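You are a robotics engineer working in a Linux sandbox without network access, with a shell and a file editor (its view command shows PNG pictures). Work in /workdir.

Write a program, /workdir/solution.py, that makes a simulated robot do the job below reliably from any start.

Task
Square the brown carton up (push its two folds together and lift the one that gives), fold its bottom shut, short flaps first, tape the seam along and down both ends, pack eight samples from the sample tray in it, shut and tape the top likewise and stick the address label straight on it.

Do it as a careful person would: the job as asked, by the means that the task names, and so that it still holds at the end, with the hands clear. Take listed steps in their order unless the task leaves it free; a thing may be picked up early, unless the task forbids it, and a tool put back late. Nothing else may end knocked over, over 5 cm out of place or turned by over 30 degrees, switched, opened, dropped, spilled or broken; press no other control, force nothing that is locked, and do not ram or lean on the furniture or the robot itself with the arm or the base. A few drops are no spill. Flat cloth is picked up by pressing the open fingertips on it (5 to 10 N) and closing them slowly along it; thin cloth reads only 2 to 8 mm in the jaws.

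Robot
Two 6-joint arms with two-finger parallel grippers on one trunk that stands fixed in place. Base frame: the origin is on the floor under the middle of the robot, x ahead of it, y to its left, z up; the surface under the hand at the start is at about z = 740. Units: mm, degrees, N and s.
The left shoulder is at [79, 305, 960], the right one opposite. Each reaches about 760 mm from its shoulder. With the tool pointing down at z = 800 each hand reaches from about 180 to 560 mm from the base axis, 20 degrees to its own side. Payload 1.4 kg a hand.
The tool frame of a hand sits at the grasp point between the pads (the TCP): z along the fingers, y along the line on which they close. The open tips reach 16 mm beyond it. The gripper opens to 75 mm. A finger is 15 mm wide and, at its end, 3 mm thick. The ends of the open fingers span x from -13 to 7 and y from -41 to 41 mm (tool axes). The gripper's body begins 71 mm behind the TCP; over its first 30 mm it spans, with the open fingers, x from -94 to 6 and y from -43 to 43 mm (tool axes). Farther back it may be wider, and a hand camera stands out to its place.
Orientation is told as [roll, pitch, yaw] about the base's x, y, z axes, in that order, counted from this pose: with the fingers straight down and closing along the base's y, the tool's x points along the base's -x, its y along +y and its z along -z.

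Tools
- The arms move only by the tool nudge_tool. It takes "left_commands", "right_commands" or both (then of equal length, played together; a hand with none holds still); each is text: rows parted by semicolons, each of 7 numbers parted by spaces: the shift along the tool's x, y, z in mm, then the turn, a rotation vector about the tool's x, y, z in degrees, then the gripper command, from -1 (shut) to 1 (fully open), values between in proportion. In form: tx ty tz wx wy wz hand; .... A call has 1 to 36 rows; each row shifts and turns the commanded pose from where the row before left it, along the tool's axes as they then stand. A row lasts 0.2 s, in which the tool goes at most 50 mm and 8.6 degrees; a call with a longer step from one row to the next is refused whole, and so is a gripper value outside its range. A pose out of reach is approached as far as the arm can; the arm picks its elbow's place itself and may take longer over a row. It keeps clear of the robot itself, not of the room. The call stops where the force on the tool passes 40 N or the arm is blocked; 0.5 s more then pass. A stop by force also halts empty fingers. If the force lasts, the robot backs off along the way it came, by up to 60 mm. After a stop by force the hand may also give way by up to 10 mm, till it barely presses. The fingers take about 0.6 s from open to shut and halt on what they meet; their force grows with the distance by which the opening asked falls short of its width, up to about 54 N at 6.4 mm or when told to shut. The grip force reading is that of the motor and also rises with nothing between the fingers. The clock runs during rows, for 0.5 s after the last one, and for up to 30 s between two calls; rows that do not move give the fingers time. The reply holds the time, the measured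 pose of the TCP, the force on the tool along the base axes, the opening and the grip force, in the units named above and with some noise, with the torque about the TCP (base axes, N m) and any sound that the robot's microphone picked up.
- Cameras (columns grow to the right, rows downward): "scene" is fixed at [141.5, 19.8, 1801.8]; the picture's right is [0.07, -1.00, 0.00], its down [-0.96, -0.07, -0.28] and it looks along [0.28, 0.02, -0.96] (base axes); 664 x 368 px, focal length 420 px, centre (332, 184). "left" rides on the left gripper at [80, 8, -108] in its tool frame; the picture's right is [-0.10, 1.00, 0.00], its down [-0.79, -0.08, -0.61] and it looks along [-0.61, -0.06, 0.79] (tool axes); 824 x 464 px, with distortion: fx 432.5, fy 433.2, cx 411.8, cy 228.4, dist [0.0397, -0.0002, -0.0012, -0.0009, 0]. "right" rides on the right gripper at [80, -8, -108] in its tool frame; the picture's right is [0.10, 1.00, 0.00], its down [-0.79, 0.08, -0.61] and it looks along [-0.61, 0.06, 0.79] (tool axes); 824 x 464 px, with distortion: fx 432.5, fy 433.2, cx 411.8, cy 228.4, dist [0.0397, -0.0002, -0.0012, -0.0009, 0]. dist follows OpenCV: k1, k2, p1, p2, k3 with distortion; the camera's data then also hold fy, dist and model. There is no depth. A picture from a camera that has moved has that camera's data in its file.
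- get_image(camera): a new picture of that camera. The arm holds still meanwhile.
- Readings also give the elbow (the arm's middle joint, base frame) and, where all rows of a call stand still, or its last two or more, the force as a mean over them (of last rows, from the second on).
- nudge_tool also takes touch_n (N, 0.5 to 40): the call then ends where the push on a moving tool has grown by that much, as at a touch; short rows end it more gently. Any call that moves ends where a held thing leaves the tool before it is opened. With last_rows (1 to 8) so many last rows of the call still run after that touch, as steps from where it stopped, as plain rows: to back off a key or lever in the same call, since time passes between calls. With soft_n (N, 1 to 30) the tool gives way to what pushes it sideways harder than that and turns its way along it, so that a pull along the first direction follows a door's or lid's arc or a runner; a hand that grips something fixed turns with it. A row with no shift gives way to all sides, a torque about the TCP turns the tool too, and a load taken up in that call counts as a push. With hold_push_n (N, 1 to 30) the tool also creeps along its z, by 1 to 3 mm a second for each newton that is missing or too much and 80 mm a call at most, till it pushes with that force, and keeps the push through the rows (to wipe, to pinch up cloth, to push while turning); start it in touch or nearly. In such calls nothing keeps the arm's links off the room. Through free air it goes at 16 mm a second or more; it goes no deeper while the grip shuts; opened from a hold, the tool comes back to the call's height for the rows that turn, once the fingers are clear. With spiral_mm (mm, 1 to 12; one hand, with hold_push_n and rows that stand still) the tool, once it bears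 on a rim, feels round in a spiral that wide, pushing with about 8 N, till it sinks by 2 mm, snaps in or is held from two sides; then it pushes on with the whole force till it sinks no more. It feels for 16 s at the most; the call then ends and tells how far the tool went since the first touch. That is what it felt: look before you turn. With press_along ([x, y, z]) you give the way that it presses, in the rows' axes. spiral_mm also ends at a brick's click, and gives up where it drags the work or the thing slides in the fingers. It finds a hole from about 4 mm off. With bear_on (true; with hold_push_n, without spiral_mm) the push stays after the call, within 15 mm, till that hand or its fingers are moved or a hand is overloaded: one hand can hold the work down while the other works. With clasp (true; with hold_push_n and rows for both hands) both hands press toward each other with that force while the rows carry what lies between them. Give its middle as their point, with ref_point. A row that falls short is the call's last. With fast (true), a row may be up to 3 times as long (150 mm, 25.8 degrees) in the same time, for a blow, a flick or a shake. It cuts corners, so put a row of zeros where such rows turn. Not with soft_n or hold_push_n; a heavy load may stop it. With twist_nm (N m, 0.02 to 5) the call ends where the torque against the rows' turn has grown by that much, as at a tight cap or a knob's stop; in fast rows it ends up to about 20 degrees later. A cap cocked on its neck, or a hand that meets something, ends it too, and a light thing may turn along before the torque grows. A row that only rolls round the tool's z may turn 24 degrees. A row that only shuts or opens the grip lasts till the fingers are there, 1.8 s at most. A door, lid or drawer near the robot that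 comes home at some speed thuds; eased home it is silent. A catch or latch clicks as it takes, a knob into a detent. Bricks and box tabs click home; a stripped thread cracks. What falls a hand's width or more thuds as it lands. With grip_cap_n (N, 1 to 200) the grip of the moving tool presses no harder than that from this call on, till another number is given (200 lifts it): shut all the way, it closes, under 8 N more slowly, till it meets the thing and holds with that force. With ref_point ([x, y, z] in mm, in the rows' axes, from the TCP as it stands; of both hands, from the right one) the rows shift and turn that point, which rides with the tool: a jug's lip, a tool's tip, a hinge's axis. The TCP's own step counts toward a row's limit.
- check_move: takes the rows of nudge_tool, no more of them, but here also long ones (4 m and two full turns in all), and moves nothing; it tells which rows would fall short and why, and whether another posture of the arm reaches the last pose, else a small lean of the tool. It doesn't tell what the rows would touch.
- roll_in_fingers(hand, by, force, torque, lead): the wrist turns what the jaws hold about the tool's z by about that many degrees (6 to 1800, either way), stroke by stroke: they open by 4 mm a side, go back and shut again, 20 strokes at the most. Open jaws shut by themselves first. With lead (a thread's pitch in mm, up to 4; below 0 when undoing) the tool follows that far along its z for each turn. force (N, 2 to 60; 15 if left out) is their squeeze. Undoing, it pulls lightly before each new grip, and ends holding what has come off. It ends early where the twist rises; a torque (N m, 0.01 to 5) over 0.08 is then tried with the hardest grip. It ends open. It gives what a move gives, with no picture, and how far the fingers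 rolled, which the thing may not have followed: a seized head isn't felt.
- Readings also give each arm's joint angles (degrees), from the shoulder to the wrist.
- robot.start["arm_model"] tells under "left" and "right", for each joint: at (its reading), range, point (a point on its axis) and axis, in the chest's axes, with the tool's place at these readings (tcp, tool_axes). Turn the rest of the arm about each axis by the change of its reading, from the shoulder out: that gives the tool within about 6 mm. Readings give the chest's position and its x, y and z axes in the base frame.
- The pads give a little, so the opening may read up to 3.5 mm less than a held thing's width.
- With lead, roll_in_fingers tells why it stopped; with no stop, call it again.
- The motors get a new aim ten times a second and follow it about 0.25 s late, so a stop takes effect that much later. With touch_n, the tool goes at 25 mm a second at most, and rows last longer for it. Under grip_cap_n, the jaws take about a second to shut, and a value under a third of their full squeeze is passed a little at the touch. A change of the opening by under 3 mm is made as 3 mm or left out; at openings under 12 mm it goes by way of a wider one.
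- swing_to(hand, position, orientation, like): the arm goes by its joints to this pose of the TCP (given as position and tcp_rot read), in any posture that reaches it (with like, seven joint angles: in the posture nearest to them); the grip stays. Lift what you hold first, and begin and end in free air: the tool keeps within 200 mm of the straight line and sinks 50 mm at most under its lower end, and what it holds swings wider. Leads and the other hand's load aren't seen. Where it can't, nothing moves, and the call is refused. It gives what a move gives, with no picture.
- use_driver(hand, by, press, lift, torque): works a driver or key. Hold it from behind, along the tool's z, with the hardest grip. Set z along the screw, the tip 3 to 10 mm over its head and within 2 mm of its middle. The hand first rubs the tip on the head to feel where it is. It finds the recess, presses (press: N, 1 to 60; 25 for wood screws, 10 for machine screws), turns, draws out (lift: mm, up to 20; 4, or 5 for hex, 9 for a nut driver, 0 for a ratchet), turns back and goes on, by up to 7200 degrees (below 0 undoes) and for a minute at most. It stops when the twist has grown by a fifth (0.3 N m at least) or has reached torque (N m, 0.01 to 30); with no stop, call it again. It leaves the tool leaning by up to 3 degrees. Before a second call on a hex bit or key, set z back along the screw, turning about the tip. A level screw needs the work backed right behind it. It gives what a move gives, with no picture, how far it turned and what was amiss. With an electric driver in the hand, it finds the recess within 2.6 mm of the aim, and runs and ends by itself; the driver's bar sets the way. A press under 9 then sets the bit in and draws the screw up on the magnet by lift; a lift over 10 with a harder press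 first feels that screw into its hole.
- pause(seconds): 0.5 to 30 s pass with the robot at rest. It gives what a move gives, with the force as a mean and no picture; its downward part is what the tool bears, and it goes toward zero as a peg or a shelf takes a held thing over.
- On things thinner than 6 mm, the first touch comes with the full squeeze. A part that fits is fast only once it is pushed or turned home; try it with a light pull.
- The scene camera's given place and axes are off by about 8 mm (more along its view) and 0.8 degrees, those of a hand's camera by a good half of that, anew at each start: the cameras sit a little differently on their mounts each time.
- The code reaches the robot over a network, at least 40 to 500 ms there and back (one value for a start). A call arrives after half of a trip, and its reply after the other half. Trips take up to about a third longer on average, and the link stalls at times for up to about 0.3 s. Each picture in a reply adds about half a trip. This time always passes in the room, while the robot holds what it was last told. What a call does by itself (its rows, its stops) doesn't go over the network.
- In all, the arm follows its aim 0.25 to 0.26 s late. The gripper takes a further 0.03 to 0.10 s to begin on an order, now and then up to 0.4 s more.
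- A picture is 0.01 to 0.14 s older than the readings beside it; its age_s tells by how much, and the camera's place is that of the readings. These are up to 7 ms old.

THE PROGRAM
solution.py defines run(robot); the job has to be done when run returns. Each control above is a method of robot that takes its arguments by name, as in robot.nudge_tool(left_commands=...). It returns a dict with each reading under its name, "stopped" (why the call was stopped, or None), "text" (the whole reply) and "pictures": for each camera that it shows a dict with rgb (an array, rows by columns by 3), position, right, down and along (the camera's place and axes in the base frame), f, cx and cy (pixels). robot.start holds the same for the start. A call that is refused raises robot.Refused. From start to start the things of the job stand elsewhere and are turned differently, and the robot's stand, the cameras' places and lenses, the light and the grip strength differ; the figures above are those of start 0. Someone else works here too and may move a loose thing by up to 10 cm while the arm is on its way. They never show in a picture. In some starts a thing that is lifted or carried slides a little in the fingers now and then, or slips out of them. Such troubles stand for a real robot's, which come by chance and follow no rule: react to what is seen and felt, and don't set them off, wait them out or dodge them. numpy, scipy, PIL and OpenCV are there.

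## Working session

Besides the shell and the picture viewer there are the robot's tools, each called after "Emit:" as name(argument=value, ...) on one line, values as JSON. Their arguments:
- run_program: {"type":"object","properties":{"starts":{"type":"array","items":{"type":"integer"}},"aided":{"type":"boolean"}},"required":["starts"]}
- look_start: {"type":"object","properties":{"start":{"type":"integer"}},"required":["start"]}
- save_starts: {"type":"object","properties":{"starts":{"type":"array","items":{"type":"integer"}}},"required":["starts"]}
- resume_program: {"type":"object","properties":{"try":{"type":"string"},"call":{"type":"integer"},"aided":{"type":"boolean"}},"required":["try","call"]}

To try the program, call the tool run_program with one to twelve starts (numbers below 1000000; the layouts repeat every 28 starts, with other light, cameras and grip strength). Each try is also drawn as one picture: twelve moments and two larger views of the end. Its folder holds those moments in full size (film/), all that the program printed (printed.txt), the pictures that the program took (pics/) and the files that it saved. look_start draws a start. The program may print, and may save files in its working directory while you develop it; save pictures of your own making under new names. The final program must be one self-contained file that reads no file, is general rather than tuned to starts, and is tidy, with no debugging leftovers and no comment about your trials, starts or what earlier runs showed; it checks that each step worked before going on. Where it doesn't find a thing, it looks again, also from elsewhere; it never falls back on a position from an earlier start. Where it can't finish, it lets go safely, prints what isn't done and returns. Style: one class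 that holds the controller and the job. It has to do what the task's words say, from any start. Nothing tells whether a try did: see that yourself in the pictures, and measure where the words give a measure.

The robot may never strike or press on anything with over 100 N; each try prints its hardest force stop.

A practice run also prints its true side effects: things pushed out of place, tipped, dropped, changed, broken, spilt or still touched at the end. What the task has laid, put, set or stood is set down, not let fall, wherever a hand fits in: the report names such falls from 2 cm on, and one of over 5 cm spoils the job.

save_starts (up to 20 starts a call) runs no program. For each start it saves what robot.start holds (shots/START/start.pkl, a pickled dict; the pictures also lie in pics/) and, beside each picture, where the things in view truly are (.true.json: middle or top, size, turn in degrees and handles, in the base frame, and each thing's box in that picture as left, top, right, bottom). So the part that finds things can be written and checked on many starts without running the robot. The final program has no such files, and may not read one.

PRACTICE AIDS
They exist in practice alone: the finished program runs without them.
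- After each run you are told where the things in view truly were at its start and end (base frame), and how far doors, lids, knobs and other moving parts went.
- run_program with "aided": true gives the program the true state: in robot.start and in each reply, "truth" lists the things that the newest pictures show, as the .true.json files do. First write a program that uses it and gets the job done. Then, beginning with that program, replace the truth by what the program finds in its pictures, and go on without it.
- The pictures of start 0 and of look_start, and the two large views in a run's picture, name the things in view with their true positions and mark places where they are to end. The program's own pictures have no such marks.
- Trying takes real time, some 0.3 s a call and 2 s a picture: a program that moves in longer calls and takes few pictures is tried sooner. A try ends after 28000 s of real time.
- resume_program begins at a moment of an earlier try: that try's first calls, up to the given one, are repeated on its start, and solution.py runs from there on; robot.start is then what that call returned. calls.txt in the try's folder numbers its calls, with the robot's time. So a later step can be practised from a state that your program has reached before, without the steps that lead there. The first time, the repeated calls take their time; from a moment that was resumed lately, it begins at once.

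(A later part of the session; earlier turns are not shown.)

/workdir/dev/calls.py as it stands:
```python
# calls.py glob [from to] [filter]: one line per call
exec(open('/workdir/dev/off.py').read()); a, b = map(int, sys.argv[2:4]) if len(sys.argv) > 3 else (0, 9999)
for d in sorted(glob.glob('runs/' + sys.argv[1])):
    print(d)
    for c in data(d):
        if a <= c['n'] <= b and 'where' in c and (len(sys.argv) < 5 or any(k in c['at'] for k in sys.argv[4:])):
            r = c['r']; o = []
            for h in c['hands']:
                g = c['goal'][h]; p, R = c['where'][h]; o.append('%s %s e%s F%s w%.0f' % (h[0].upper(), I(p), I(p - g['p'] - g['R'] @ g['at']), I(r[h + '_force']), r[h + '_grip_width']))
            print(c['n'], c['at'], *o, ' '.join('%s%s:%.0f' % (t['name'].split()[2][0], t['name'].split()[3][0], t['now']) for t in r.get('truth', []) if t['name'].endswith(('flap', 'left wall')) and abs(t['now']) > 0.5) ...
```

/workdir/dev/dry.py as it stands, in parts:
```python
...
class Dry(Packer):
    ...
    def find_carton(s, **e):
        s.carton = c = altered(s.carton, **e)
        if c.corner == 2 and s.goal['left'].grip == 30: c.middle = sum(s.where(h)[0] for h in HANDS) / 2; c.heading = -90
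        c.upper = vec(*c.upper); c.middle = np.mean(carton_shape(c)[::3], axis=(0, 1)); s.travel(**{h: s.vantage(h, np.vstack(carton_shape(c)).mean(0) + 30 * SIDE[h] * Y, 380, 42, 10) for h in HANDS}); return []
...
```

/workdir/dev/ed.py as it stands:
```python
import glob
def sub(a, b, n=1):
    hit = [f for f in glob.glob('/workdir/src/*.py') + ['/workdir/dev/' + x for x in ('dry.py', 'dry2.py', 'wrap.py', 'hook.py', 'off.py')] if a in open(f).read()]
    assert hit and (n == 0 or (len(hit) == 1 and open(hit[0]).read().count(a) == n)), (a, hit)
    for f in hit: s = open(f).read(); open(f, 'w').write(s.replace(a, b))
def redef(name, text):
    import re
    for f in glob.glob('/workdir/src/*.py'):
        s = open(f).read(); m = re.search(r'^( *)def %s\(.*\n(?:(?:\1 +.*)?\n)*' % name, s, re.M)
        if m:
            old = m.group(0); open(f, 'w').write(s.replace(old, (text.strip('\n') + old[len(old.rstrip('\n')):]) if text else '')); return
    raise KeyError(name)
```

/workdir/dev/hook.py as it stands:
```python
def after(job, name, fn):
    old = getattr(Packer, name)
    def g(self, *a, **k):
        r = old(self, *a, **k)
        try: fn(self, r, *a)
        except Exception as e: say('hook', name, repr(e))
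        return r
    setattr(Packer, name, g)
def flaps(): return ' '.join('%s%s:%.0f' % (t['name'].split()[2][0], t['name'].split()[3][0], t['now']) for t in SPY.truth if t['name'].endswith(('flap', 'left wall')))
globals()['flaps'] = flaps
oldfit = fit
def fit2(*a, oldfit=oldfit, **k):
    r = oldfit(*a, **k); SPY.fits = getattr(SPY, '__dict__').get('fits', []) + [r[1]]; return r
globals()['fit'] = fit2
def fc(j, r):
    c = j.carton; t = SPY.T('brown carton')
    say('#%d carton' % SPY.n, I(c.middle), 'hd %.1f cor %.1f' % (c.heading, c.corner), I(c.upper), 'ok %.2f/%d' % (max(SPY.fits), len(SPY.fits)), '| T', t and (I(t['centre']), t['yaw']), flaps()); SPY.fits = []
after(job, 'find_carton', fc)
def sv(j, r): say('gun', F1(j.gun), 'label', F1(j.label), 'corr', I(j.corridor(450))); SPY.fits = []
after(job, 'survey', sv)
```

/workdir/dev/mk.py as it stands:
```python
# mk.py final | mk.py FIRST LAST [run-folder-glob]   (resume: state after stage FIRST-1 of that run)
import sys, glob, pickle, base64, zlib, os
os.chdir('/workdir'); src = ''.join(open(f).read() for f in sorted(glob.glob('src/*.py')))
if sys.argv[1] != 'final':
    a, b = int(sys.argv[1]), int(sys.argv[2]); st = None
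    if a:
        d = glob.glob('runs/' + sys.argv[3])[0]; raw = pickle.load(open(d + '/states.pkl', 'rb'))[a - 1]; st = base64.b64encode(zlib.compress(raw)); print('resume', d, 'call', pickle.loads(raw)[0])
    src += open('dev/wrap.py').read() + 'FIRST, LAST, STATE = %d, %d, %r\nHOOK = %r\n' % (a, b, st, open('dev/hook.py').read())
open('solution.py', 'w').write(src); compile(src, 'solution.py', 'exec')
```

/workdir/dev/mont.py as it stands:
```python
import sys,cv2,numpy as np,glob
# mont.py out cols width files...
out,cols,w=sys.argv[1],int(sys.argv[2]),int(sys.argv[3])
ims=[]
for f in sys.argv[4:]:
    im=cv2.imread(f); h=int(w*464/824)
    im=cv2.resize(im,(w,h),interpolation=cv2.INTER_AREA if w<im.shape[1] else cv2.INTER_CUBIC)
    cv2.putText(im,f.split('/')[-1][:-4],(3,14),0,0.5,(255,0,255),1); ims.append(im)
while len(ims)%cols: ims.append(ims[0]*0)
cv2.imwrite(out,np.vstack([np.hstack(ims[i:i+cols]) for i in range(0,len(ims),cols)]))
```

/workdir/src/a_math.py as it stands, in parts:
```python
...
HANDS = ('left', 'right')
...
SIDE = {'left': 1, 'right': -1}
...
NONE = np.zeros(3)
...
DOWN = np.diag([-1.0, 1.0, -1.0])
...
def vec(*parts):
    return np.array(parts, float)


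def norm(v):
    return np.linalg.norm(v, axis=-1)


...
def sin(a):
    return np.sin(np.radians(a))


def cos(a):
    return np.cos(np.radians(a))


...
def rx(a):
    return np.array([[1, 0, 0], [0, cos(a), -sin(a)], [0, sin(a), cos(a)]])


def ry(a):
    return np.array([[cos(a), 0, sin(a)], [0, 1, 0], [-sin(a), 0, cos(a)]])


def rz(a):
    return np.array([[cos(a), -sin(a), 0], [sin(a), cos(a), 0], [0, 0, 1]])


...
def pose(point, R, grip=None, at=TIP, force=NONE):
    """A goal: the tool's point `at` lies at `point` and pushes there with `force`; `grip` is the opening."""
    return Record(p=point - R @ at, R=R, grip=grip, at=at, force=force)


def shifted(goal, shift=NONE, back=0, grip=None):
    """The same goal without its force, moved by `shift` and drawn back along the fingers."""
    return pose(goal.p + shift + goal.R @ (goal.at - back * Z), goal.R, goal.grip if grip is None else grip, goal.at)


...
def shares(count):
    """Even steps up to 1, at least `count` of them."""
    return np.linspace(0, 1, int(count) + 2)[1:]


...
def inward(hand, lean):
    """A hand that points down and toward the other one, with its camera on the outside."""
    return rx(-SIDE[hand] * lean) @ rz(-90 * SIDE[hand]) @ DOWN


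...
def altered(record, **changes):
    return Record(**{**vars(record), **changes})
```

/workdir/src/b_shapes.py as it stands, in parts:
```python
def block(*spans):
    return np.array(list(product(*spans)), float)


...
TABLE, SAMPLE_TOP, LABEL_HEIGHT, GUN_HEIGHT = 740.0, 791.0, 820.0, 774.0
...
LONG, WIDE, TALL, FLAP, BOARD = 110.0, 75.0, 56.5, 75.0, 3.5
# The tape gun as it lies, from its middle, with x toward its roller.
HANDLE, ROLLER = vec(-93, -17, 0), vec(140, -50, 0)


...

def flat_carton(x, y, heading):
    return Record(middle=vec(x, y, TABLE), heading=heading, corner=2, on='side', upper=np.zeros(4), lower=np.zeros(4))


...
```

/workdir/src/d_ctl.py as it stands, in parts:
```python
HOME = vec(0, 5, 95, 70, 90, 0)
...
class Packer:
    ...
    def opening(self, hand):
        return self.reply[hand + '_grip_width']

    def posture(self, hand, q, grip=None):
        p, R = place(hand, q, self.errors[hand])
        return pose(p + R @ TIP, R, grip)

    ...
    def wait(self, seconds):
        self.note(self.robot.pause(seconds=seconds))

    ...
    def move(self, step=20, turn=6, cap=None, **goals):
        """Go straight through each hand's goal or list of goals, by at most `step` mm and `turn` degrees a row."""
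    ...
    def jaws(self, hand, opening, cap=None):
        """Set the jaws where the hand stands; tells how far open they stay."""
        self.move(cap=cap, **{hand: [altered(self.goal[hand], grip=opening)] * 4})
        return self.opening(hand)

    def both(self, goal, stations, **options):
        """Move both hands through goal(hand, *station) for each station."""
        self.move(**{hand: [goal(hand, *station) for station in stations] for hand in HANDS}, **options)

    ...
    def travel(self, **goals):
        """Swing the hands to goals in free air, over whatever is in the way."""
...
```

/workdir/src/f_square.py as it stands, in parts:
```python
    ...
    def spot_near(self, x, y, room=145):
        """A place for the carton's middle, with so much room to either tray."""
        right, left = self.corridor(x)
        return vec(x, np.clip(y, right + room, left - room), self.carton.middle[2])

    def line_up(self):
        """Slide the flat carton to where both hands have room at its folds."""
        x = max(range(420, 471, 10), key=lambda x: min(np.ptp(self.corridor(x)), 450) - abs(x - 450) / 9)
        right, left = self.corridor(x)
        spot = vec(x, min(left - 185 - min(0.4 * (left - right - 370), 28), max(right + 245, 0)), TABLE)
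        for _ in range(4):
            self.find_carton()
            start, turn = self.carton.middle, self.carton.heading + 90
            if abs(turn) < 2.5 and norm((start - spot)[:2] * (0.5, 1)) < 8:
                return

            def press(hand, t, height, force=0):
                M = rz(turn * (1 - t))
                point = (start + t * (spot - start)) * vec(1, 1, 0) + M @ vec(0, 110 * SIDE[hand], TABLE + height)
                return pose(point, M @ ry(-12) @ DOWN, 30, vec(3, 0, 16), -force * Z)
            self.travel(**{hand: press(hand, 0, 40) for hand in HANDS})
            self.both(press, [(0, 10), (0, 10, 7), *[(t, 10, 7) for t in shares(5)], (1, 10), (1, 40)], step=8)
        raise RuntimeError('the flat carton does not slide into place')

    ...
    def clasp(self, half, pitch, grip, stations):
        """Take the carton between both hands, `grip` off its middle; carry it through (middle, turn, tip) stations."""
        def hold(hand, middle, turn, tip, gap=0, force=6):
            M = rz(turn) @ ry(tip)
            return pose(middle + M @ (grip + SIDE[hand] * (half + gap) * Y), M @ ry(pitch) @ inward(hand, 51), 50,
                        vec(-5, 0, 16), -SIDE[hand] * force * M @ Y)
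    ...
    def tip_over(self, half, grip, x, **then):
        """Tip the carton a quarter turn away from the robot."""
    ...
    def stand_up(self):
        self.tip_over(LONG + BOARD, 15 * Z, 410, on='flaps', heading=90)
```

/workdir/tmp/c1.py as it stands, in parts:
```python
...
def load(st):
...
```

```bash
cd /workdir && cat runs/051*/log.txt | cut -c1-150; cat runs/043*/log.txt | cut -c1-170; grep -n "^def pin" -A4 dev/e19.py; awk '/^def run/{n=NR} {a[NR]=$0} END{for(i=n;i<=NR;i++)print a[i]}' dev/e9.py;  cat runs/026*/log.txt | cut -c1-170 | tail -22
```

```text
63 rb:73 bb:-2 fb:-2 87.4 412,-26,921 -82.0 F 0,-1,-1 3,0,0 37.9
65 rb:73 bb:-0 fb:-1 87.2 424,-14,921 -90.0 F 0,1,-1 0,1,0 2.9
67 rb:72 bb:-0 fb:-1 87.2 439,-31,921 -109.0 F 0,0,0 0,0,0 2.9
69 rb:95 fb:-1 bb:-0 lb:111 87.4 439,-31,921 -109.0 F 0,1,4 1,0,-1 2.9
72 rb:95 fb:-1 bb:13 lb:111 87.5 439,-32,921 -109.0 F 1,1,4 2,0,4 3.0
73 rb:95 fb:-1 bb:28 lb:111 87.8 439,-32,921 -109.0 F 0,0,2 -1,-1,1 3.0
74 rb:95 fb:-1 bb:46 lb:111 88.1 439,-32,921 -109.0 F -1,0,3 1,-1,3 3.0
77 rb:88 bb:46 fb:-1 lb:85 88.1 439,-32,921 -109.0 F -4,1,-2 1,0,3 3.0
79 rb:88 bb:47 fb:-1 88.1 440,-28,922 -154.0 F 0,0,0 -1,-2,1 3.0
80 rb:89 bb:70 fb:-10 87.9 442,-23,925 -154.0 F 0,0,0 -4,-1,12 3.6
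82 rb:89 bb:70 fb:-10 88.1 442,-24,925 -155.0 F 0,0,0 -3,-3,11 3.4
83 rb:89 bb:44 fb:-1 87.4 445,-31,921 -156.0 F 0,0,0 1,0,0 2.9
84 rb:88 fb:-1 bb:40 87.4 445,-31,921 -156.0 F 1,0,-1 1,1,0 18.9
85 rb:88 fb:-1 bb:40 lb:83 87.4 445,-31,921 -156.0 F 4,3,0 -4,-3,0 37.8
87 rb:88 fb:-1 bb:40 lb:83 87.4 447,-30,921 -154.0 F 3,4,3 -5,-4,0 2.7
88 rb:86 fb:26 bb:33 lb:84 89.6 456,-39,923 -156.0 F 0,0,0 -1,2,4 3.1
89 rb:86 fb:47 bb:33 89.3 457,-39,923 -156.0 F 0,0,-1 0,0,4 3.1
90 rb:86 fb:47 bb:33 89.2 472,-49,930 -159.0 F -1,0,0 -1,-2,11 4.6
91 rb:88 fb:60 bb:33 91.3 463,-22,935 -148.0 F 1,0,0 0,0,3 3.3
92 rb:89 fb:69 bb:33 91.7 461,-22,934 -148.0 F 0,0,0 0,1,3 3.1
94 rb:89 fb:70 bb:33 91.8 460,-23,932 -148.0 F 1,0,0 0,2,3 3.0
95 rb:87 fb:44 bb:33 90.5 457,-25,925 -149.0 F 0,1,0 1,0,-2 2.9
96 rb:87 fb:43 bb:33 90.4 440,-38,925 -162.0 F -1,0,0 2,0,0 2.9
97 rb:86 fb:40 bb:33 lb:86 90.3 437,-38,921 -162.0 F 0,0,0 2,2,0 18.9
#143 fb:90 lb:92 bb:90 rb:93 422,-45,921 -168.0 F -2,1,14 1,-1,8 om 48 roller -99,0,11
#144 fb:90 lb:92 bb:90 422,-45,921 -168.0 F -1,2,13 0,0,3 om 43 roller -108,0,12
#145 fb:90 lb:92 bb:90 422,-45,921 -168.0 F -1,1,15 1,1,-3 om 44 roller -142,-3,4
#146 fb:90 lb:92 bb:90 422,-45,921 -168.0 F -2,1,15 0,0,-3 om 41 roller -139,-3,-9
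#147 fb:90 lb:92 bb:90 428,-48,921 -165.0 F -1,1,13 -5,1,-5 om 39 roller -125,-4,-10 heard: rip
#148 fb:90 lb:92 bb:90 431,-48,921 -164.0 F 0,0,13 -5,-1,-3 om 38 roller -122,-5,-28 heard: rip
#149 fb:90 lb:92 bb:90 431,-48,921 -164.0 F -1,1,14 -5,-2,-3 om 39 roller -123,-5,-55 heard: rip
#150 fb:90 lb:92 bb:90 431,-48,921 -164.0 F 0,1,13 -5,2,-6 om 42 roller -122,-4,-54
#151 fb:90 lb:92 bb:90 431,-48,921 -164.0 F -1,0,13 -5,1,-6 om 46 roller -121,-4,-54
#152 fb:90 lb:92 bb:90 431,-48,921 -164.0 F 0,-1,13 -7,0,-5 om 50 roller -123,-4,-53 heard: snap
#153 fb:90 lb:92 bb:90 431,-48,921 -164.0 F -1,1,14 1,-1,-4 om 50 roller -162,-4,-53
#154 fb:90 lb:92 bb:90 rb:93 424,-41,921 -162.0 F 0,2,0 0,1,-6 om 45 roller -166,-3,41
28:def pin(C, hd, sg, th, g=-1, back=0, down=0, be=60, s0=-82, r=36):
29-    M = rz(hd); A = M @ rx(sg * th); R = rz(min(0, 90 - hd)) @ A @ rpy(0, -be, 0)
30-    return C + M @ V(s0, sg * 75, dz['right'] - down) + A @ V(0, sg * 1.7, r) - R @ V(0, 0, 16 + back), R, g
31-def run(robot):
32-    c = Ctl(robot); HS = ('left', 'right')
def run(robot):
    c = Ctl(robot); c.quiet = True
    HG = {'left': V(399, 79, 923), 'right': V(422, -139, 923 - 3.7)}
    def P(h, a, r=52, off=4, lean=38):
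        s = -1 if h == 'left' else 1; k = np.radians(lean); a = np.radians(a)
        R = ry(-5) @ frame(V(0, s * np.sin(k), -np.cos(k)), x=V(0, -s, -1))
        return (HG[h] + V(0, s * (r * np.sin(a) - off * np.cos(a)), r * np.cos(a) + off * np.sin(a)) - R @ V(-3, 0, 16), R, -1)
    def both(A, **k): return c.go(**{h: [P(h, a, **k) for a in A] for h in HG}, step=8)
    both([-25]); c.pic('scene'); c.quiet = False
    for top in (45, 90, 115, 140):
        both(np.linspace(-5, top, 10)); c.say(top, c.flaps(), c.ang()); c.quiet = True
        if top in (90, 140): c.pic('scene'); c.pic('left')
        both(np.linspace(top, -5, 10)); c.say('  rel', c.flaps(), c.ang()); c.quiet = False
    c.r = c.robot.pause(seconds=10); c.say('  10s', c.flaps(), c.ang()); c.tr(['wall'])
    c.pic('scene'); c.pic('right')
140 lb:134 rb:136 fb:-2 bb:-2 lt:1 87.5 -1,-1,1 0,2,2
  rel rb:82 lb:81 fb:-2 bb:-2 lt:1 87.4
140 lb:136 rb:136 fb:-2 bb:-2 lt:1 87.4 -2,0,2 -2,0,1
  rel rb:82 lb:82 fb:-2 bb:-2 lt:1 87.4
155 lb:148 rb:150 lt:1 fb:-2 bb:-2 87.4 -2,0,1 -3,1,1
  rel rb:89 lb:86 fb:-2 bb:-2 lt:1 87.4
170 lb:163 rb:163 lt:1 fb:-2 bb:-2 87.4 -2,-1,1 -3,1,1
  rel rb:98 lb:98 fb:-2 bb:-2 lt:1 87.4
182 rb:172 lb:172 lt:1 fb:-2 bb:-2 86.7 -1,-2,0 -1,2,1
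  rel rb:108 lb:108 fb:-1 bb:-1 lt:1 87.3
      T right wall:426,-141,871 87.3 left wall:401,82,871 87.3 back wall:490,-24,871 92.7
```

```bash
cd /workdir; for e in 16 17 18 21; do echo "#### e$e"; awk '/^def run/{n=NR} {a[NR]=$0} END{for(i=n;i<=NR;i++)print a[i]}' dev/e$e.py; done; cat runs/046*/log.txt runs/047*/log.txt | cut -c1-170; python - <<'E'
import pickle,numpy as np
L=pickle.load(open('dev/layouts.pkl','rb'))
print(L[0]['samples'], list(L[0]))
E
```

```text
#### e16
def run(robot):
    c = Ctl(robot); R = LR(); tip = V(378 + 14, -514, 820 - 4); p = tip - R @ V(0, 0, 16)
    def st(): c.tr(['label'], ('centre', 'yaw', 'tilt', 'foot_top_z'))
    c.jgo(right=(p + V(-45, -25, 40), R, -0.2)); c.pic('scene'); c.go(right=(p + V(-35, -20, 0), R, -0.2)); c.pic('right')
    c.go(right=(p, R), step=8); st(); c.go(right=(p, R, -1), grip_cap_n=15); st(); c.pic('right')
    c.go(right=(p + V(0, 0, 15), R), step=4); st(); c.pic('right')
    c.go(right=(p + V(0, 0, 40), R), step=4); st()
    c.go(right=(p + V(0, 0, 90), R), step=8); st(); c.pic('right')
    c.go(right=(V(380, -400, 1020), R)); c.jgo(right=(V(360, -90, 1000), LR(18))); st()
    c.jgo(left=(*c.view('left', (410, -70, 980), rpy(0, -45, -72), 260, 18), 1)); c.pic('left'); c.pic('right')
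#### e17
def run(robot):
    c = Ctl(robot); C = V(424, -34, 930.5); M = rz(20); c.pic('scene')
    def st():
        t = c.T('label'); c.say('     label', I(M.T @ (t['centre'] - C)), t['yaw'], t['tilt'], t['foot_top_z']); c.tr(['inside'], ('top', 'yaw'))
    def P(s, z, g=-1, tilt=24, y=-34): R = LR(18, tilt); return C + M @ V(s, y, z - 3.7) - R @ V(0, 0, 16), R, g
    c.go(left=(*c.view('left', C + M @ V(-10, -34, 10), rpy(0, -40, -70), 260, 8), 1))
    for s, z in ((-26, 70), (-26, 52), (-33, 35), (-40, 20), (-43, 8)):
        c.go(right=P(s, z), step=4); st()
        if z in (35, 8): c.pic('left'); c.pic('scene')
    c.go(right=P(-43, 11, -0.7)); st(); c.pic('left'); c.pic('scene')
    c.go(right=P(-70, 14, -0.7, y=-45), step=4); st(); c.pic('left'); c.pic('scene')
#### e18
def run(robot):
    c = Ctl(robot); C = V(424, -34, 930.5); M = rz(20)
    def st():
        t = c.T('label'); t and c.say('     label', I(M.T @ (t['centre'] - C)), t['yaw'], t['tilt'], t['foot_top_z']); c.tr(['inside'], ('top', 'yaw'))
    def P(s, z, g=-1, tilt=24, y=-34): R = LR(18, tilt); return C + M @ V(s, y, z - 3.7) - R @ V(0, 0, 16), R, g
    def B(s, y, z, F=0, g=-1, k=55): R = M @ ry(-10) @ frame(V(0, -np.cos(np.radians(k)), -np.sin(np.radians(k))), x=V(0, 1, -1)); return load('left', C + M @ V(s, y, z) - R @ V(3, 0, 16), R, (0, 0, -F), (0, 0, 16)) + (g,)
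    c.go(left=[B(40, 40, 40), B(40, -25, 25), B(40, -25, 2), B(40, -25, 2, 12)], step=8); st()
    c.go(right=P(-43, 11, -0.7)); st()
    for d in (15, 30, 45, 60):
        c.go(right=P(-43 - d, 11 + d / 10, -0.7), step=4); st()
        if d in (30, 60): c.pic('right'); c.pic('scene')
    c.go(right=[P(-110, 50, -0.7, y=-60), P(-110, 50, -0.7, y=-160)])
    for s in (0, -42):
        p = M.T @ (c.pose('left')[0] - C); c.quiet = True
        c.go(left=[B(p[0], -25, 25), B(s, -34, 25), B(s, -34, 2), B(s, -34, 2, 8), B(s, -34, 2), B(s, -34, 25)], step=8); st()
    c.go(left=(*c.view('left', C + M @ V(-10, -34, 10), rpy(0, -35, -70), 260, 4), 1)); c.pic('left'); c.pic('scene'); c.r = c.robot.pause(seconds=5); st()
#### e21
def run(robot):
    c = Ctl(robot); HS = ('left', 'right'); c.quiet = True
    C0, C = V(464, -30, 853.5), V(400, 30, 853.5); M = rz(52)
    def st(tag=''):
        t = c.T('inside'); js = [(M.T @ (j['centre'] - C * V(1, 1, 0)), j.get('tilt')) for j in c.r.get('truth', []) if j['name'] == 'sample']
        c.say(c.robot.n, tag, t and I(t['top']), t and t['yaw'], c.flaps(), 'F', I(c.force('left')), c.r['left_grip_width'], *['%s/%s' % (I(p), a) for p, a in js if abs(p[1]) < 80])
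    c.go(**{h: (c.cmd[h][0] + V(-20, 20 if h == 'left' else -20, 0), ry(-30) @ c.cmd[h][1]) for h in HS}); c.go(**{h: (c.cmd[h][0] + V(0, 0, 160),) for h in HS})
    c.jgo(left=(V(330, 330, 1000), rpy(0, -10, 0)), right=pin(C0, 0, -1, 0, 0, 80)); c.pic('scene')
    c.go(right=pin(C0, 0, -1, 0, 0)); c.go(right=pin(C0, 0, -1, 0), grip_cap_n=30)
    c.go(right=[pin(C0 + t * (C - C0), 52 * t, -1, 0, down=-1) for t in np.linspace(0, 1, 10)])
    c.go(right=[pin(C, 52, -1, 0, 0)] * 3 + [pin(C, 52, -1, 0, 0, 90)]); c.jgo(right=(V(330, -300, 1000), rpy(0, -10, 0))); c.pic('scene'); st()
    jars = [V(*j) for j in ((603, 274), (575, 195), (530, 300), (501, 221), (457, 327), (428, 248), (383, 354), (355, 275))]
    c.jgo(right=(*c.view('right', C + V(0, 0, 20), rpy(0, -25, 70), 330, 14), 1))
    T = V(0, 0, 16); w = lambda mm: mm / 37.5 - 1
    slots = [(e, tau, a, b, y, ro) for tau, a, b in ((35, 74, 84), (12, 27, 37)) for e in (1, -1) for y, ro in ((-36, 10), (24, 0))]
    for k, (j, (e, tau, a, b, y, ro)) in enumerate(zip(jars, slots)):
        az = np.degrees(np.arctan2(j[1] - 300, j[0] - 60)); R = rpy(0, -tau, az); off = rpy(0, -tau, 0).T @ V(3, 0, 0)
        G = lambda z, g: (V(*j, z) + R @ (off - T), R, g)
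        c.jgo(left=G(850, w(64))); c.go(left=G(766, w(64)), step=15); c.go(left=G(766, -1), grip_cap_n=25); c.go(left=G(850, -1))
        def P(s, z, g, y=y, ro=ro): R = M @ rx(-ro) @ rpy(0, -tau, 0 if e > 0 else 180); return C * V(1, 1, 0) + M @ V(e * s, y, z) + R @ (off - T), R, g
        c.jgo(left=P(a, 975, -1, 170, 12)); c.go(left=P(a, 965, -1, y / 2, 12)); c.pic('scene'); st('above')
        c.go(left=[P(a, 840, -1), P(a, 773, -1)], step=12); st('down')
        c.go(left=[P(b, 773, -1), P(b, 768, -1)], step=4); st('slid')
        if k in (0, 3, 4, 7): c.pic('right'); c.pic('left')
        c.go(left=[P(b, 768, w(53))] * 3 + [P(b - 3, 800, w(53)), P(a, 840, w(53)), P(a, 950, w(53), y / 2, 12), P(a, 975, w(53), 170, 12)], step=15); st('out')
    c.jgo(left=(V(330, 330, 1000), rpy(0, -10, 0))); c.jgo(right=(*c.view('right', C - V(0, 0, 60), rpy(0, -15, 45), 290, 12), 1)); c.pic('right'); c.r = c.robot.pause(seconds=0.5); st()
#180 l 379,33,1001 0,-40,-70 e -1,-2,2 0,0,0 F 1,-1,1 w75 
#181 r 402,-87,1003 69,12,-45 e 0,0,0 0,0,0 F -2,0,-1 w0 
     label 9,-37,42 -70.0 38 [940.0, 1006.0]
      T inside:424,-34,921 -160
#182 r 402,-86,984 69,12,-45 e 0,1,0 0,0,0 F -1,-1,1 w0 
     label 12,-37,27 -70.0 33 [929.0, 987.0]
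      T inside:424,-34,921 -160
#183 r 396,-89,966 69,12,-45 e 1,-1,-1 0,0,-1 F 1,0,2 w0 
     label 9,-39,18 -71.0 21 [929.0, 969.0]
      T inside:424,-34,921 -160
#186 r 390,-91,952 69,12,-45 e 1,0,-1 0,0,-1 F 0,0,1 w0 
     label 5,-38,11 -71.0 12 [929.0, 954.0]
      T inside:424,-34,921 -160
#187 r 388,-92,942 70,12,-45 e 2,1,2 0,-1,-1 F 0,0,2 w0 
     label 4,-39,6 -71.0 1 [929.0, 945.0]
      T inside:423,-34,921 -160
#190 r 387,-93,943 69,12,-45 e 2,0,-1 0,0,0 F 0,1,-1 w11 
     label 2,-39,3 -71.0 0 [928.0, 940.0]
      T inside:422,-35,921 -160
#193 r 366,-111,945 69,12,-45 e 2,1,-1 0,0,0 F 1,0,-1 w11 
     label -25,-53,4 -74.0 0 [928.0, 943.0]
      T inside:403,-56,921 -163
#190 l 464,-36,943 11,-34,-76 e 19,-15,21 -4,-5,0 F -2,0,12 w0 
     label 4,-39,5 -70.0 0 [928.0, 944.0]
      T inside:423,-34,921 -160
#191 r 388,-93,943 69,11,-44 e 3,-1,-1 0,-1,0 F -1,1,-2 w11 
     label 3,-39,3 -70.0 0 [928.0, 940.0]
      T inside:423,-35,921 -160
#192 r 374,-97,944 69,11,-44 e 2,0,-1 0,0,0 F 1,0,-1 w11 
     label 3,-39,1 -70.0 0 [928.0, 935.0]
      T inside:423,-35,921 -160
#193 r 359,-103,946 69,12,-45 e 2,0,-1 0,0,0 F 2,1,-2 w11 
     label 3,-39,0 -70.0 0 [928.0, 931.0]
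      T inside:423,-35,921 -160
#196 r 345,-107,948 69,12,-45 e 2,1,0 0,0,-1 F 1,1,-1 w11 
     label 3,-39,0 -70.0 0 [928.0, 931.0]
      T inside:423,-35,921 -160
#197 r 330,-112,949 69,12,-45 e 1,0,0 0,0,-1 F 1,0,-1 w11 
     label 3,-39,0 -70.0 0 [928.0, 931.0]
      T inside:423,-35,921 -160
#200 r 366,-233,981 69,12,-44 e 0,0,-1 0,0,0 F -2,1,0 w11 
     label 1,-38,0 -70.0 0 [928.0, 931.0]
      T inside:422,-34,921 -160
     label 1,-40,-1 -70.0 0 [928.0, 930.0]
      T inside:422,-35,921 -160
     label 1,-40,-1 -70.0 0 [928.0, 930.0]
      T inside:422,-35,921 -160
{(501.0, 395.0, 768.0), (591.0, 324.0, 768.0), (578.0, 407.0, 768.0), (514.0, 312.0, 768.0), (347.0, 370.0, 768.0), (437.0, 299.0, 768.0), (424.0, 382.0, 768.0), (360.0, 287.0, 768.0)} ['brown carton', 'samples', 'brown carton inside', 'address label', 'brown carton front bottom flap', 'brown carton left bottom flap', 'brown carton back bottom flap', 'brown carton left wall', 'brown carton back wall']
```

```bash
cd /workdir && cat > src/g_shut.py <<'E'

    # Folding the flaps

    def on_carton(self, along, across, up):
        """A point counted from the middle of the seam, at the height of the long flaps' creases."""
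        return self.carton.middle + rz(self.carton.heading) @ vec(along, across, TALL + up)

    def park(self, *hands):
        self.travel(**{hand: self.posture(hand, HOME) for hand in hands})

    def fold_short_flaps(self, deepest):
        def push(hand, angle):
            point = self.on_carton(SIDE[hand] * (LONG - 52 * sin(angle) + 4 * cos(angle)), 0,
                                   52 * cos(angle) + 4 * sin(angle) - BOARD)
            lean = np.interp(angle, (110, 140, 175), (38, 25, 3))
            return pose(point, rz(self.carton.heading - 90) @ ry(-5) @ inward(hand, lean), 0, vec(-3, 0, 16))
        self.travel(**{hand: shifted(push(hand, -30), back=25) for hand in HANDS})
        self.both(push, np.linspace([-30], [deepest], 20))
        self.wait(25)
        self.both(push, np.linspace([deepest], [30], 14))
        self.find_carton(upper=self.carton.upper * (1, 0, 1, 0) + (0, 85, 0, 85))
        if min(self.carton.upper[1::2]) < 55:
            raise RuntimeError('a short flap does not stay folded')

    def pinch(self, **holds):
        """Take long flaps between the fingers."""
        goals = {hand: on_flap(self.carton, hold, 37) for hand, hold in holds.items()}
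        self.travel(**{hand: shifted(goal, back=65) for hand, goal in goals.items()})
        self.move(step=12, **goals)
        for hand in holds:
            if not 1 < self.jaws(hand, 0, 30) < 7:
                raise RuntimeError('the fingers missed the flap')

    def lead(self, hold, angle=None, down=-1.5, **changes):
        """With the right hand on a flap, bend it to an angle or slide the carton to another middle and heading."""
        start, end = self.carton, altered(self.carton, upper=self.carton.upper.copy(), **changes)
        if angle is not None:
            end.upper[1 + hold.side] = angle
        ways = {name: vars(end)[name] - vars(start)[name] for name in ('middle', 'heading', 'upper')}
        states = [altered(start, **{name: vars(start)[name] + t * way for name, way in ways.items()})
                  for t in shares(max(abs(ways['heading']), *abs(ways['upper'])) / 3.5)]
        self.move(step=8, right=[on_flap(state, hold, 0, down) for state in states])
        self.carton = end
        if self.opening('right') < 1:
            raise RuntimeError('the flap slipped out of the fingers')

    def let_go(self, hand, opening=19, back=60):
        self.jaws(hand, opening)
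        self.move(step=12, **{hand: shifted(self.goal[hand], back=back)})

    def fold_long_flaps(self, x):
        """Crease both long flaps over the short ones, and leave the carton where the tape gun reaches it."""
        self.pinch(right=RIGHT_FLAP)
        self.lead(RIGHT_FLAP, 0, middle=self.spot_near(440, -35), heading=70)

        def hold_down(along, up):
            return pose(self.on_carton(along, 22, up), rz(self.carton.heading) @ ry(45) @ DOWN, 0)
        self.travel(left=hold_down(0, 110))
        self.move(step=10, left=[hold_down(-52, 50), hold_down(-52, -8)])
        self.lead(RIGHT_FLAP, 48, 3)
        self.move(step=15, left=[hold_down(-30, 15), hold_down(20, 110)])
        self.park('left')
        self.lead(RIGHT_FLAP, heading=25, down=0)
        self.crease(RIGHT_FLAP, 78)
        self.lead(RIGHT_FLAP, middle=self.spot_near(480, -35), heading=62)
        self.let_go('right')
        self.find_carton()
        self.pinch(right=LEFT_FLAP)
        self.crease(LEFT_FLAP, 78)
        self.lead(LEFT_FLAP, middle=self.spot_near(x, -35), heading=35)
        self.lead(LEFT_FLAP, middle=self.spot_near(x, -48, 112), heading=14)
        self.let_go('right')
        self.find_carton()
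        if min(self.carton.upper[::2]) < 28:
            raise RuntimeError('a long flap does not stay folded')

    def crease(self, hold, angle):
        """Hold a flap bent till its crease has set, and ease it back to where it will rest."""
        self.lead(hold, angle, 3)
        self.wait(20)
        self.lead(hold, 0.55 * angle, 0)
E
cat > src/h_tape.py <<'E'

    # Taping

    def at_gun(self, up, grip):
        M = rz(self.gun[2])
        return pose(vec(*self.gun[:2], GUN_HEIGHT + up) + M @ HANDLE, M @ GUN_GRIP, grip, NONE)

    def take_gun(self):
        self.travel(right=self.at_gun(90, 60))
        self.move(step=15, right=self.at_gun(-1, 60))
        if not 14 < self.jaws('right', 0, 200) < 28:
            raise RuntimeError('the fingers missed the tape gun')
        self.load['right'] = Record(weight=4.6, middle=(vec(10, 0, -6) - HANDLE) @ GUN_GRIP,
                                    points=(block(range(-150, 151, 50), (-62, 62), (-29, 29)) - HANDLE) @ GUN_GRIP)
        self.move(right=self.at_gun(200, 0))

    def put_gun_back(self):
        self.travel(right=self.at_gun(200, 0))
        self.move(right=self.at_gun(25, 0))
        self.move(step=5, right=self.at_gun(-2, 0))
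        self.load['right'] = None
        self.move(right=self.at_gun(-2, 0))
        self.let_go('right', 52, 90)

    def roller(self, along, up, tilt, push=0, press=0):
        """A goal for the gun's roller, with the handle raised by `tilt` toward the near end."""
        M = rz(self.carton.heading)
        return pose(self.on_carton(along, 0, BOARD + up), M @ ry(tilt) @ rx(90) @ GUN_GRIP, 0,
                    (ROLLER - HANDLE) @ GUN_GRIP, M @ vec(push, 0, -press))

    def roll(self, *stations):
        """Roll through stations; tells how often tape was heard coming off the roll."""
        self.heard = ''
        self.move(step=5, turn=2, right=[self.roller(*station) for station in stations])
        return self.heard.count('rip')

    def press(self, along, across, force, opening=0):
        """Press on the shut carton with the left fingertips."""
        goal = pose(self.on_carton(along, across, BOARD), rz(self.carton.heading) @ ry(-5) @ inward('left', 30),
                    opening, vec(5, 0, 16))
        self.travel(left=shifted(goal, 30 * Z))
        self.move(step=8, left=[goal, altered(goal, force=-force * Z)])

    def lift_off(self, hand, height=30):
        self.move(step=10, **{hand: [shifted(self.goal[hand]), shifted(self.goal[hand], height * Z)]})

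    def tape(self):
        def hold_shut(angle):
            return pose(self.on_carton(-70, 0, 56 * cos(angle) + 2), rz(self.carton.heading) @ ry(-30) @ DOWN,
                        min(75, 2 * (WIDE - 54 * sin(angle))), vec(5, 0, 16), -np.interp(angle, (42, 90), (0, 19)) * Z)
        self.park('left')
        self.take_gun()
        self.travel(right=self.roller(150, 90, 50))
        self.move(right=self.roller(150, 30, 62))
        self.travel(left=shifted(hold_shut(0), 30 * Z))
        self.move(step=6, left=[hold_shut(angle) for angle in range(30, 91, 5)])
        self.carton.upper = np.full(4, 90.0)
        self.roll((142, -45, 66), (126, -50, 68), (126, -50, 68, -9), (126, -25, 68, -9, -2), (126, 0, 66, -9, -2))
        self.roll((122, 9, 62, -8, 4), (110, 12, 60, -3, 10), (80, 12, 60, -3, 10))
        self.lift_off('left')
        self.move(left=shifted(self.goal['left'], vec(-40, 170, 30)))
        self.roll((20, 12, 58, -3, 10), (-40, 12, 52, -3, 10), (-95, 12, 48, -3, 10))
        self.press(40, 42, 14)
        self.roll((-108, 12, 44, -2, 5), (-135, 14, 42, -1), (-135, -5, 40), (-125, -5, 38, 5), (-125, -52, 38, 7, 1))
        for tilt in range(44, 65, 4):
            self.roll((-125, -52, tilt, 6, 1))
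            if 'snap' in self.heard:
                break
        else:
            raise RuntimeError('the tape does not part at the blade')
        self.move(step=10, right=[self.roller(-165, -45, tilt), self.roller(-165, 50, 45)])
        self.lift_off('left')
        self.park('left')
        self.put_gun_back()
        self.find_carton()
E
python - <<'E'
exec(open('/workdir/dev/ed.py').read())
sub("HANDLE, ROLLER = vec(-93, -17, 0), vec(140, -50, 0)\n", """HANDLE, ROLLER, GUN_GRIP = vec(-93, -17, 0), vec(140, -50, 0), ry(-15) @ DOWN
# Where the fingers pinch a long flap: its side, the place along it and above its crease, and their slope.
RIGHT_FLAP, LEFT_FLAP = Record(side=-1, along=-82, up=36, slope=60), Record(side=1, along=-87, up=40, slope=72)
""")
sub("def flat_carton(x, y, heading):", '''def on_flap(carton, hold, grip, down=0):
    M = rz(carton.heading)
    flap = M @ rx(hold.side * carton.upper[1 + hold.side])
    crease = carton.middle + M @ (vec(hold.along, 0, TALL - down) + hold.side * WIDE * rz(carton.corner) @ X)
    return pose(crease + flap @ vec(0, hold.side * BOARD / 2, hold.up), flap @ ry(-hold.slope) @ DOWN, grip)


def flat_carton(x, y, heading):''')
sub("def hold(hand, middle, turn, tip, gap=0, force=6):", "def hold(hand, middle, turn, tip, gap=0, force=14):")
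sub("""            if abs(turn) < 2.5 and norm((start - spot)[:2] * (0.5, 1)) < 8:""", """            if abs(turn) < 3 and norm((start - spot)[:2] * (0.5, 1)) < 9:""")
sub("""            def press(hand, t, height, force=0):
                M = rz(turn * (1 - t))
                point = (start + t * (spot - start)) * vec(1, 1, 0) + M @ vec(0, 110 * SIDE[hand], TABLE + height)
                return pose(point, M @ ry(-12) @ DOWN, 30, vec(3, 0, 16), -force * Z)
            self.travel(**{hand: press(hand, 0, 40) for hand in HANDS})
            self.both(press, [(0, 10), (0, 10, 7), *[(t, 10, 7) for t in shares(5)], (1, 10), (1, 40)], step=8)
""", """            def under(hand, t):
                return (start + t * (spot - start) + 110 * SIDE[hand] * rz(turn * (1 - t)) @ Y) * (1, 1, 0)

            def drag(hand, t, height, force=0, pull=0):
                way = under(hand, t + 0.1) - under(hand, t)
                return pose(under(hand, t) + (TABLE + height) * Z, rz(turn * (1 - t)) @ ry(-12) @ DOWN, 30,
                            vec(3, 0, 16), pull * way / max(norm(way), 0.5) - force * Z)
            self.travel(**{hand: drag(hand, 0, 40) for hand in HANDS})
            self.both(drag, [(0, 10), (0, 10, 7), *[(t, 10, 7, 3) for t in shares(5)], (1, 15), (1, 40)], step=8)
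""")
sub("""        self.tip_over(LONG + BOARD, 15 * Z, 410, on='flaps', heading=90)
""", """        self.tip_over(LONG + BOARD, 12 * Z, 410, on='flaps', heading=90)

    def turn_over(self):
        self.tip_over(WIDE + BOARD, NONE, 455, on='end', heading=0)
        self.tip_over(WIDE + BOARD, NONE, 455, on='flaps', heading=0, corner=180 - self.carton.corner,
                      upper=np.zeros(4), lower=np.full(4, 90.0))
""")
E
cat > src/y_run.py <<'E'

    def steps(self):
        return [('survey', self.survey), ('square', self.square_up), ('stand', self.stand_up),
                ('short', lambda: self.fold_short_flaps(150)), ('long', lambda: self.fold_long_flaps(430)), ('tape', self.tape),
                ('flip', self.turn_over)]
E
time python dev/dry.py 2 6 3 7 8 16 22
```

```text
Traceback (most recent call last):
  File "/workdir/dev/dry.py", line 58, in <module>
    for k, (name, step) in enumerate(job.steps()[:int(sys.argv[2]) + 1]): job.on = k >= int(sys.argv[1]); step()
                                                                                                          ~~~~^^
  File "<string>", line 989, in <lambda>
  File "<string>", line 883, in fold_long_flaps
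  File "<string>", line 874, in lead
RuntimeError: the flap slipped out of the fingers

real	0m4.563s
user	0m4.642s
sys	0m0.048s
```

```bash
cd /workdir && sed -i "s/^WIDTH = .*/WIDTH = {'pinch': 3, 'lead': 3, 'take_gun': 20, 'roll': 20, 'pick': 43, 'stow': 43}/" dev/dry.py && time python dev/dry.py 2 6 3 7 8 16 22
```

```text
t 398.6
clasp:805/travel:584 r roll 3:-1 7:-1 8:-1 22:-1
tip_over:820/clasp:806 r roll 3:-1 7:-1 8:-1 22:-1
tip_over:821/travel:584 l turn J4 3:5 7:5 16:5 22:4
tip_over:821/travel:584 r turn J4 3:5 7:5 8:11 16:5 22:6
fold_short_flaps:850/travel:584 l carton 3:10 7:10 8:10 16:10 22:10
fold_short_flaps:850/travel:584 r carton 3:10 7:10 8:10 16:10 22:10
tip_over:820/clasp:807 r roll 3:11 7:5
tip_over:820/clasp:808 r roll 3:23 7:13
tip_over:820/clasp:809 r roll 3:7 7:13 8:2 22:-4
tip_over:820/clasp:809 r feeder 3:5
tip_over:821/travel:584 r feeder 3:-3
tip_over:820/clasp:808 l jar 8:2 22:5
tip_over:820/clasp:809 l jar 8:9 22:3
real	0m46.423s
user	0m46.459s
sys	0m0.092s
```

```bash
cd /workdir && python - <<'E'
exec(open('/workdir/dev/ed.py').read())
sub("self.tip_over(WIDE + BOARD, NONE, 455, on='flaps'", "self.tip_over(WIDE + BOARD, -32 * X, 455, on='flaps'")
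sub("self.tip_over(LONG + BOARD, 12 * Z,", "self.tip_over(LONG + BOARD, 14 * Z,")
E
python dev/mk.py 2 6 '056_start22'
```

```text
resume runs/056_start22 call 87
```

Emit:
resume_program(try="056_start22", call=87, aided=true)

```text
start 22: the program ran to its end; ended at 213 s after 20 calls; force stops 0; side effects: none; picture: runs/058_start22/film.png
truly, at the start (base frame, mm): brown carton middle [409.0, 0.0, 742.0], turned -80.0 degrees; sample middle [466.0, 299.0, 768.0], turned -114.0 degrees; brown carton inside top [360.0, -8.0, 818.0], turned -80.0 degrees; sample middle [294.0, 258.0, 768.0], turned -110.0 degrees; sample middle [391.0, 319.0, 768.0], turned -103.0 degrees; sample middle [315.0, 339.0, 768.0], turned -117.0 degrees; sample middle [369.0, 238.0, 768.0], turned -96.0 degrees; sample middle [520.0, 198.0, 768.0], turned -93.0 degrees; sample middle [444.0, 218.0, 768.0], turned -107.0 degrees; sample middle [541.0, 279.0, 768.0], turned -100.0 degrees; address label middle [385.0, -514.0, 820.0], turned -90.0 degrees; brown carton front bottom flap middle [316.0, -16.0, 742.0], turned to 0.0 degrees (shut 90.0, open 0.0); brown carton left bottom flap middle [314.0, 19.0, 748.0], turned to 0.0 degrees (shut 90.0, open 0.0); sample tray middle [417.0, 268.0, 746.0], turned -105.0 degrees; brown carton back bottom flap middle [342.0, -164.0, 751.0], turned to 0.0 degrees (shut 90.0, open 0.0); brown carton left wall middle [403.0, 35.0, 748.0], turned to 2.0 degrees (shut 90.0, open 0.0)
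truly, at the end (base frame, mm): brown carton middle [459.0, 15.0, 742.0], turned -91.0 degrees; sample middle [466.0, 299.0, 768.0], turned -114.0 degrees; sample middle [294.0, 258.0, 768.0], turned -110.0 degrees; sample middle [391.0, 319.0, 768.0], turned -103.0 degrees; sample middle [315.0, 339.0, 768.0], turned -117.0 degrees; sample middle [369.0, 238.0, 768.0], turned -96.0 degrees; sample middle [520.0, 198.0, 768.0], turned -93.0 degrees; sample middle [444.0, 218.0, 768.0], turned -107.0 degrees; sample middle [541.0, 279.0, 768.0], turned -100.0 degrees; address label middle [385.0, -514.0, 820.0], turned -90.0 degrees; brown carton back bottom flap middle [364.0, -60.0, 875.0], turned to -0.8 degrees (shut 90.0, open 0.0); brown carton left bottom flap middle [370.0, 89.0, 809.0], turned to 1.3 degrees (shut 90.0, open 0.0); brown carton right bottom flap middle [367.0, -132.0, 807.0], turned to 1.3 degrees (shut 90.0, open 0.0); brown carton back wall middle [458.0, -61.0, 874.0], turned to 120.8 degrees (shut 90.0, open 0.0); brown carton left wall middle [460.0, 89.0, 809.0], turned to 59.2 degrees (shut 90.0, open 0.0); brown carton right wall middle [457.0, -135.0, 807.0], turned to 59.2 degrees (shut 90.0, open 0.0)
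truly, parts that move: brown carton front bottom flap turns from 90 (shut) to 0 (open) degrees: 0 at the start, 0 to 0.6 on the way, 0.6 at the end; brown carton left bottom flap turns from 90 (shut) to 0 (open) degrees: 0 at the start, 0 to 2.2 on the way, 1.3 at the end; brown carton back bottom flap turns from 90 (shut) to 0 (open) degrees: 0 at the start, -0.8 to 0 on the way, -0.8 at the end; brown carton left wall turns from 90 (shut) to 0 (open) degrees: 2 at the start, 2 to 90.1 on the way, 59.2 at the end; brown carton right bottom flap turns from 90 (shut) to 0 (open) degrees: -0 at the start, -0 to 1.7 on the way, 1.3 at the end; brown carton back wall turns from 90 (shut) to 0 (open) degrees: 91 at the start, 91 to 137.8 on the way, 120.8 at the end; brown carton right wall turns from 90 (shut) to 0 (open) degrees: 89 at the start, 42.2 to 90.1 on the way, 59.2 at the end; brown carton right top flap turns from 90 (shut) to 0 (open) degrees: -0 at the start, -0 to -0 on the way, -0 at the end
FAIL #104 RuntimeError('the carton does not show as it should') [('stand_up', 824), ('tip_over', 821), ('g', 4), ('find_carton', 720)]
```

```bash
cd /workdir && python dev/calls.py '058*' 88 93 | cut -c1-200; ls runs/058_start22/film runs/057_start22/pics; python dev/mont.py tmp/a.png 3 600 $(ls runs/057_start22/pics/*.png | tail -12 | head -9)
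```

```text
runs/058_start22
88 clasp:805 L 441,80,831 e-5,0,0 F0,0,2 w50 R 436,-245,829 e-2,-1,-2 F0,0,3 w50 lw:89 lt:1 
89 both:558 L 441,31,835 e0,0,3 F1,14,-1 w50 R 434,-196,831 e-1,-1,-2 F1,-15,0 w50 lw:90 rb:2 lb:2 lt:1 
90 both:558 L 412,66,909 e2,-30,25 F-3,-1,0 w50 R 416,-100,907 e6,31,24 F-3,0,1 w50 lw:68 bb:-1 lb:1 
91 both:558 L 410,106,870 e0,0,1 F-1,0,0 w50 R 409,-139,868 e-1,2,0 F-2,1,1 w50 bb:-1 lw:42 rb:1 
92 both:558 L 410,140,869 e0,-1,0 F-2,0,0 w50 R 410,-173,869 e0,3,0 F-2,1,1 w50 rb:1 bb:-1 lw:42 
93 find_carton:706 L 288,132,1045 e-1,1,1 F1,0,0 w75 R 279,-159,1044 e-3,-1,-2 F1,1,1 w75 bb:-1 rb:1 lb:1 
runs/057_start22/pics:
105_scene.json
105_scene.png
110_left.json
110_left.png
111_scene.json
111_scene.png
114_left.json
114_left.png
115_scene.json
115_scene.png
118_left.json
118_left.png
119_scene.json
119_scene.png
122_left.json
122_left.png
123_scene.json
123_scene.png
128_scene.json
128_scene.png
129_left.json
129_left.png
130_right.json
130_right.png

runs/058_start22/film:
00_176s.png
01_176s.png
02_176s.png
03_186s.png
04_196s.png
05_201s.png
06_201s.png
07_205s.png
08_212s.png
09_213s.png
10_213s.png
11_213s.png
```

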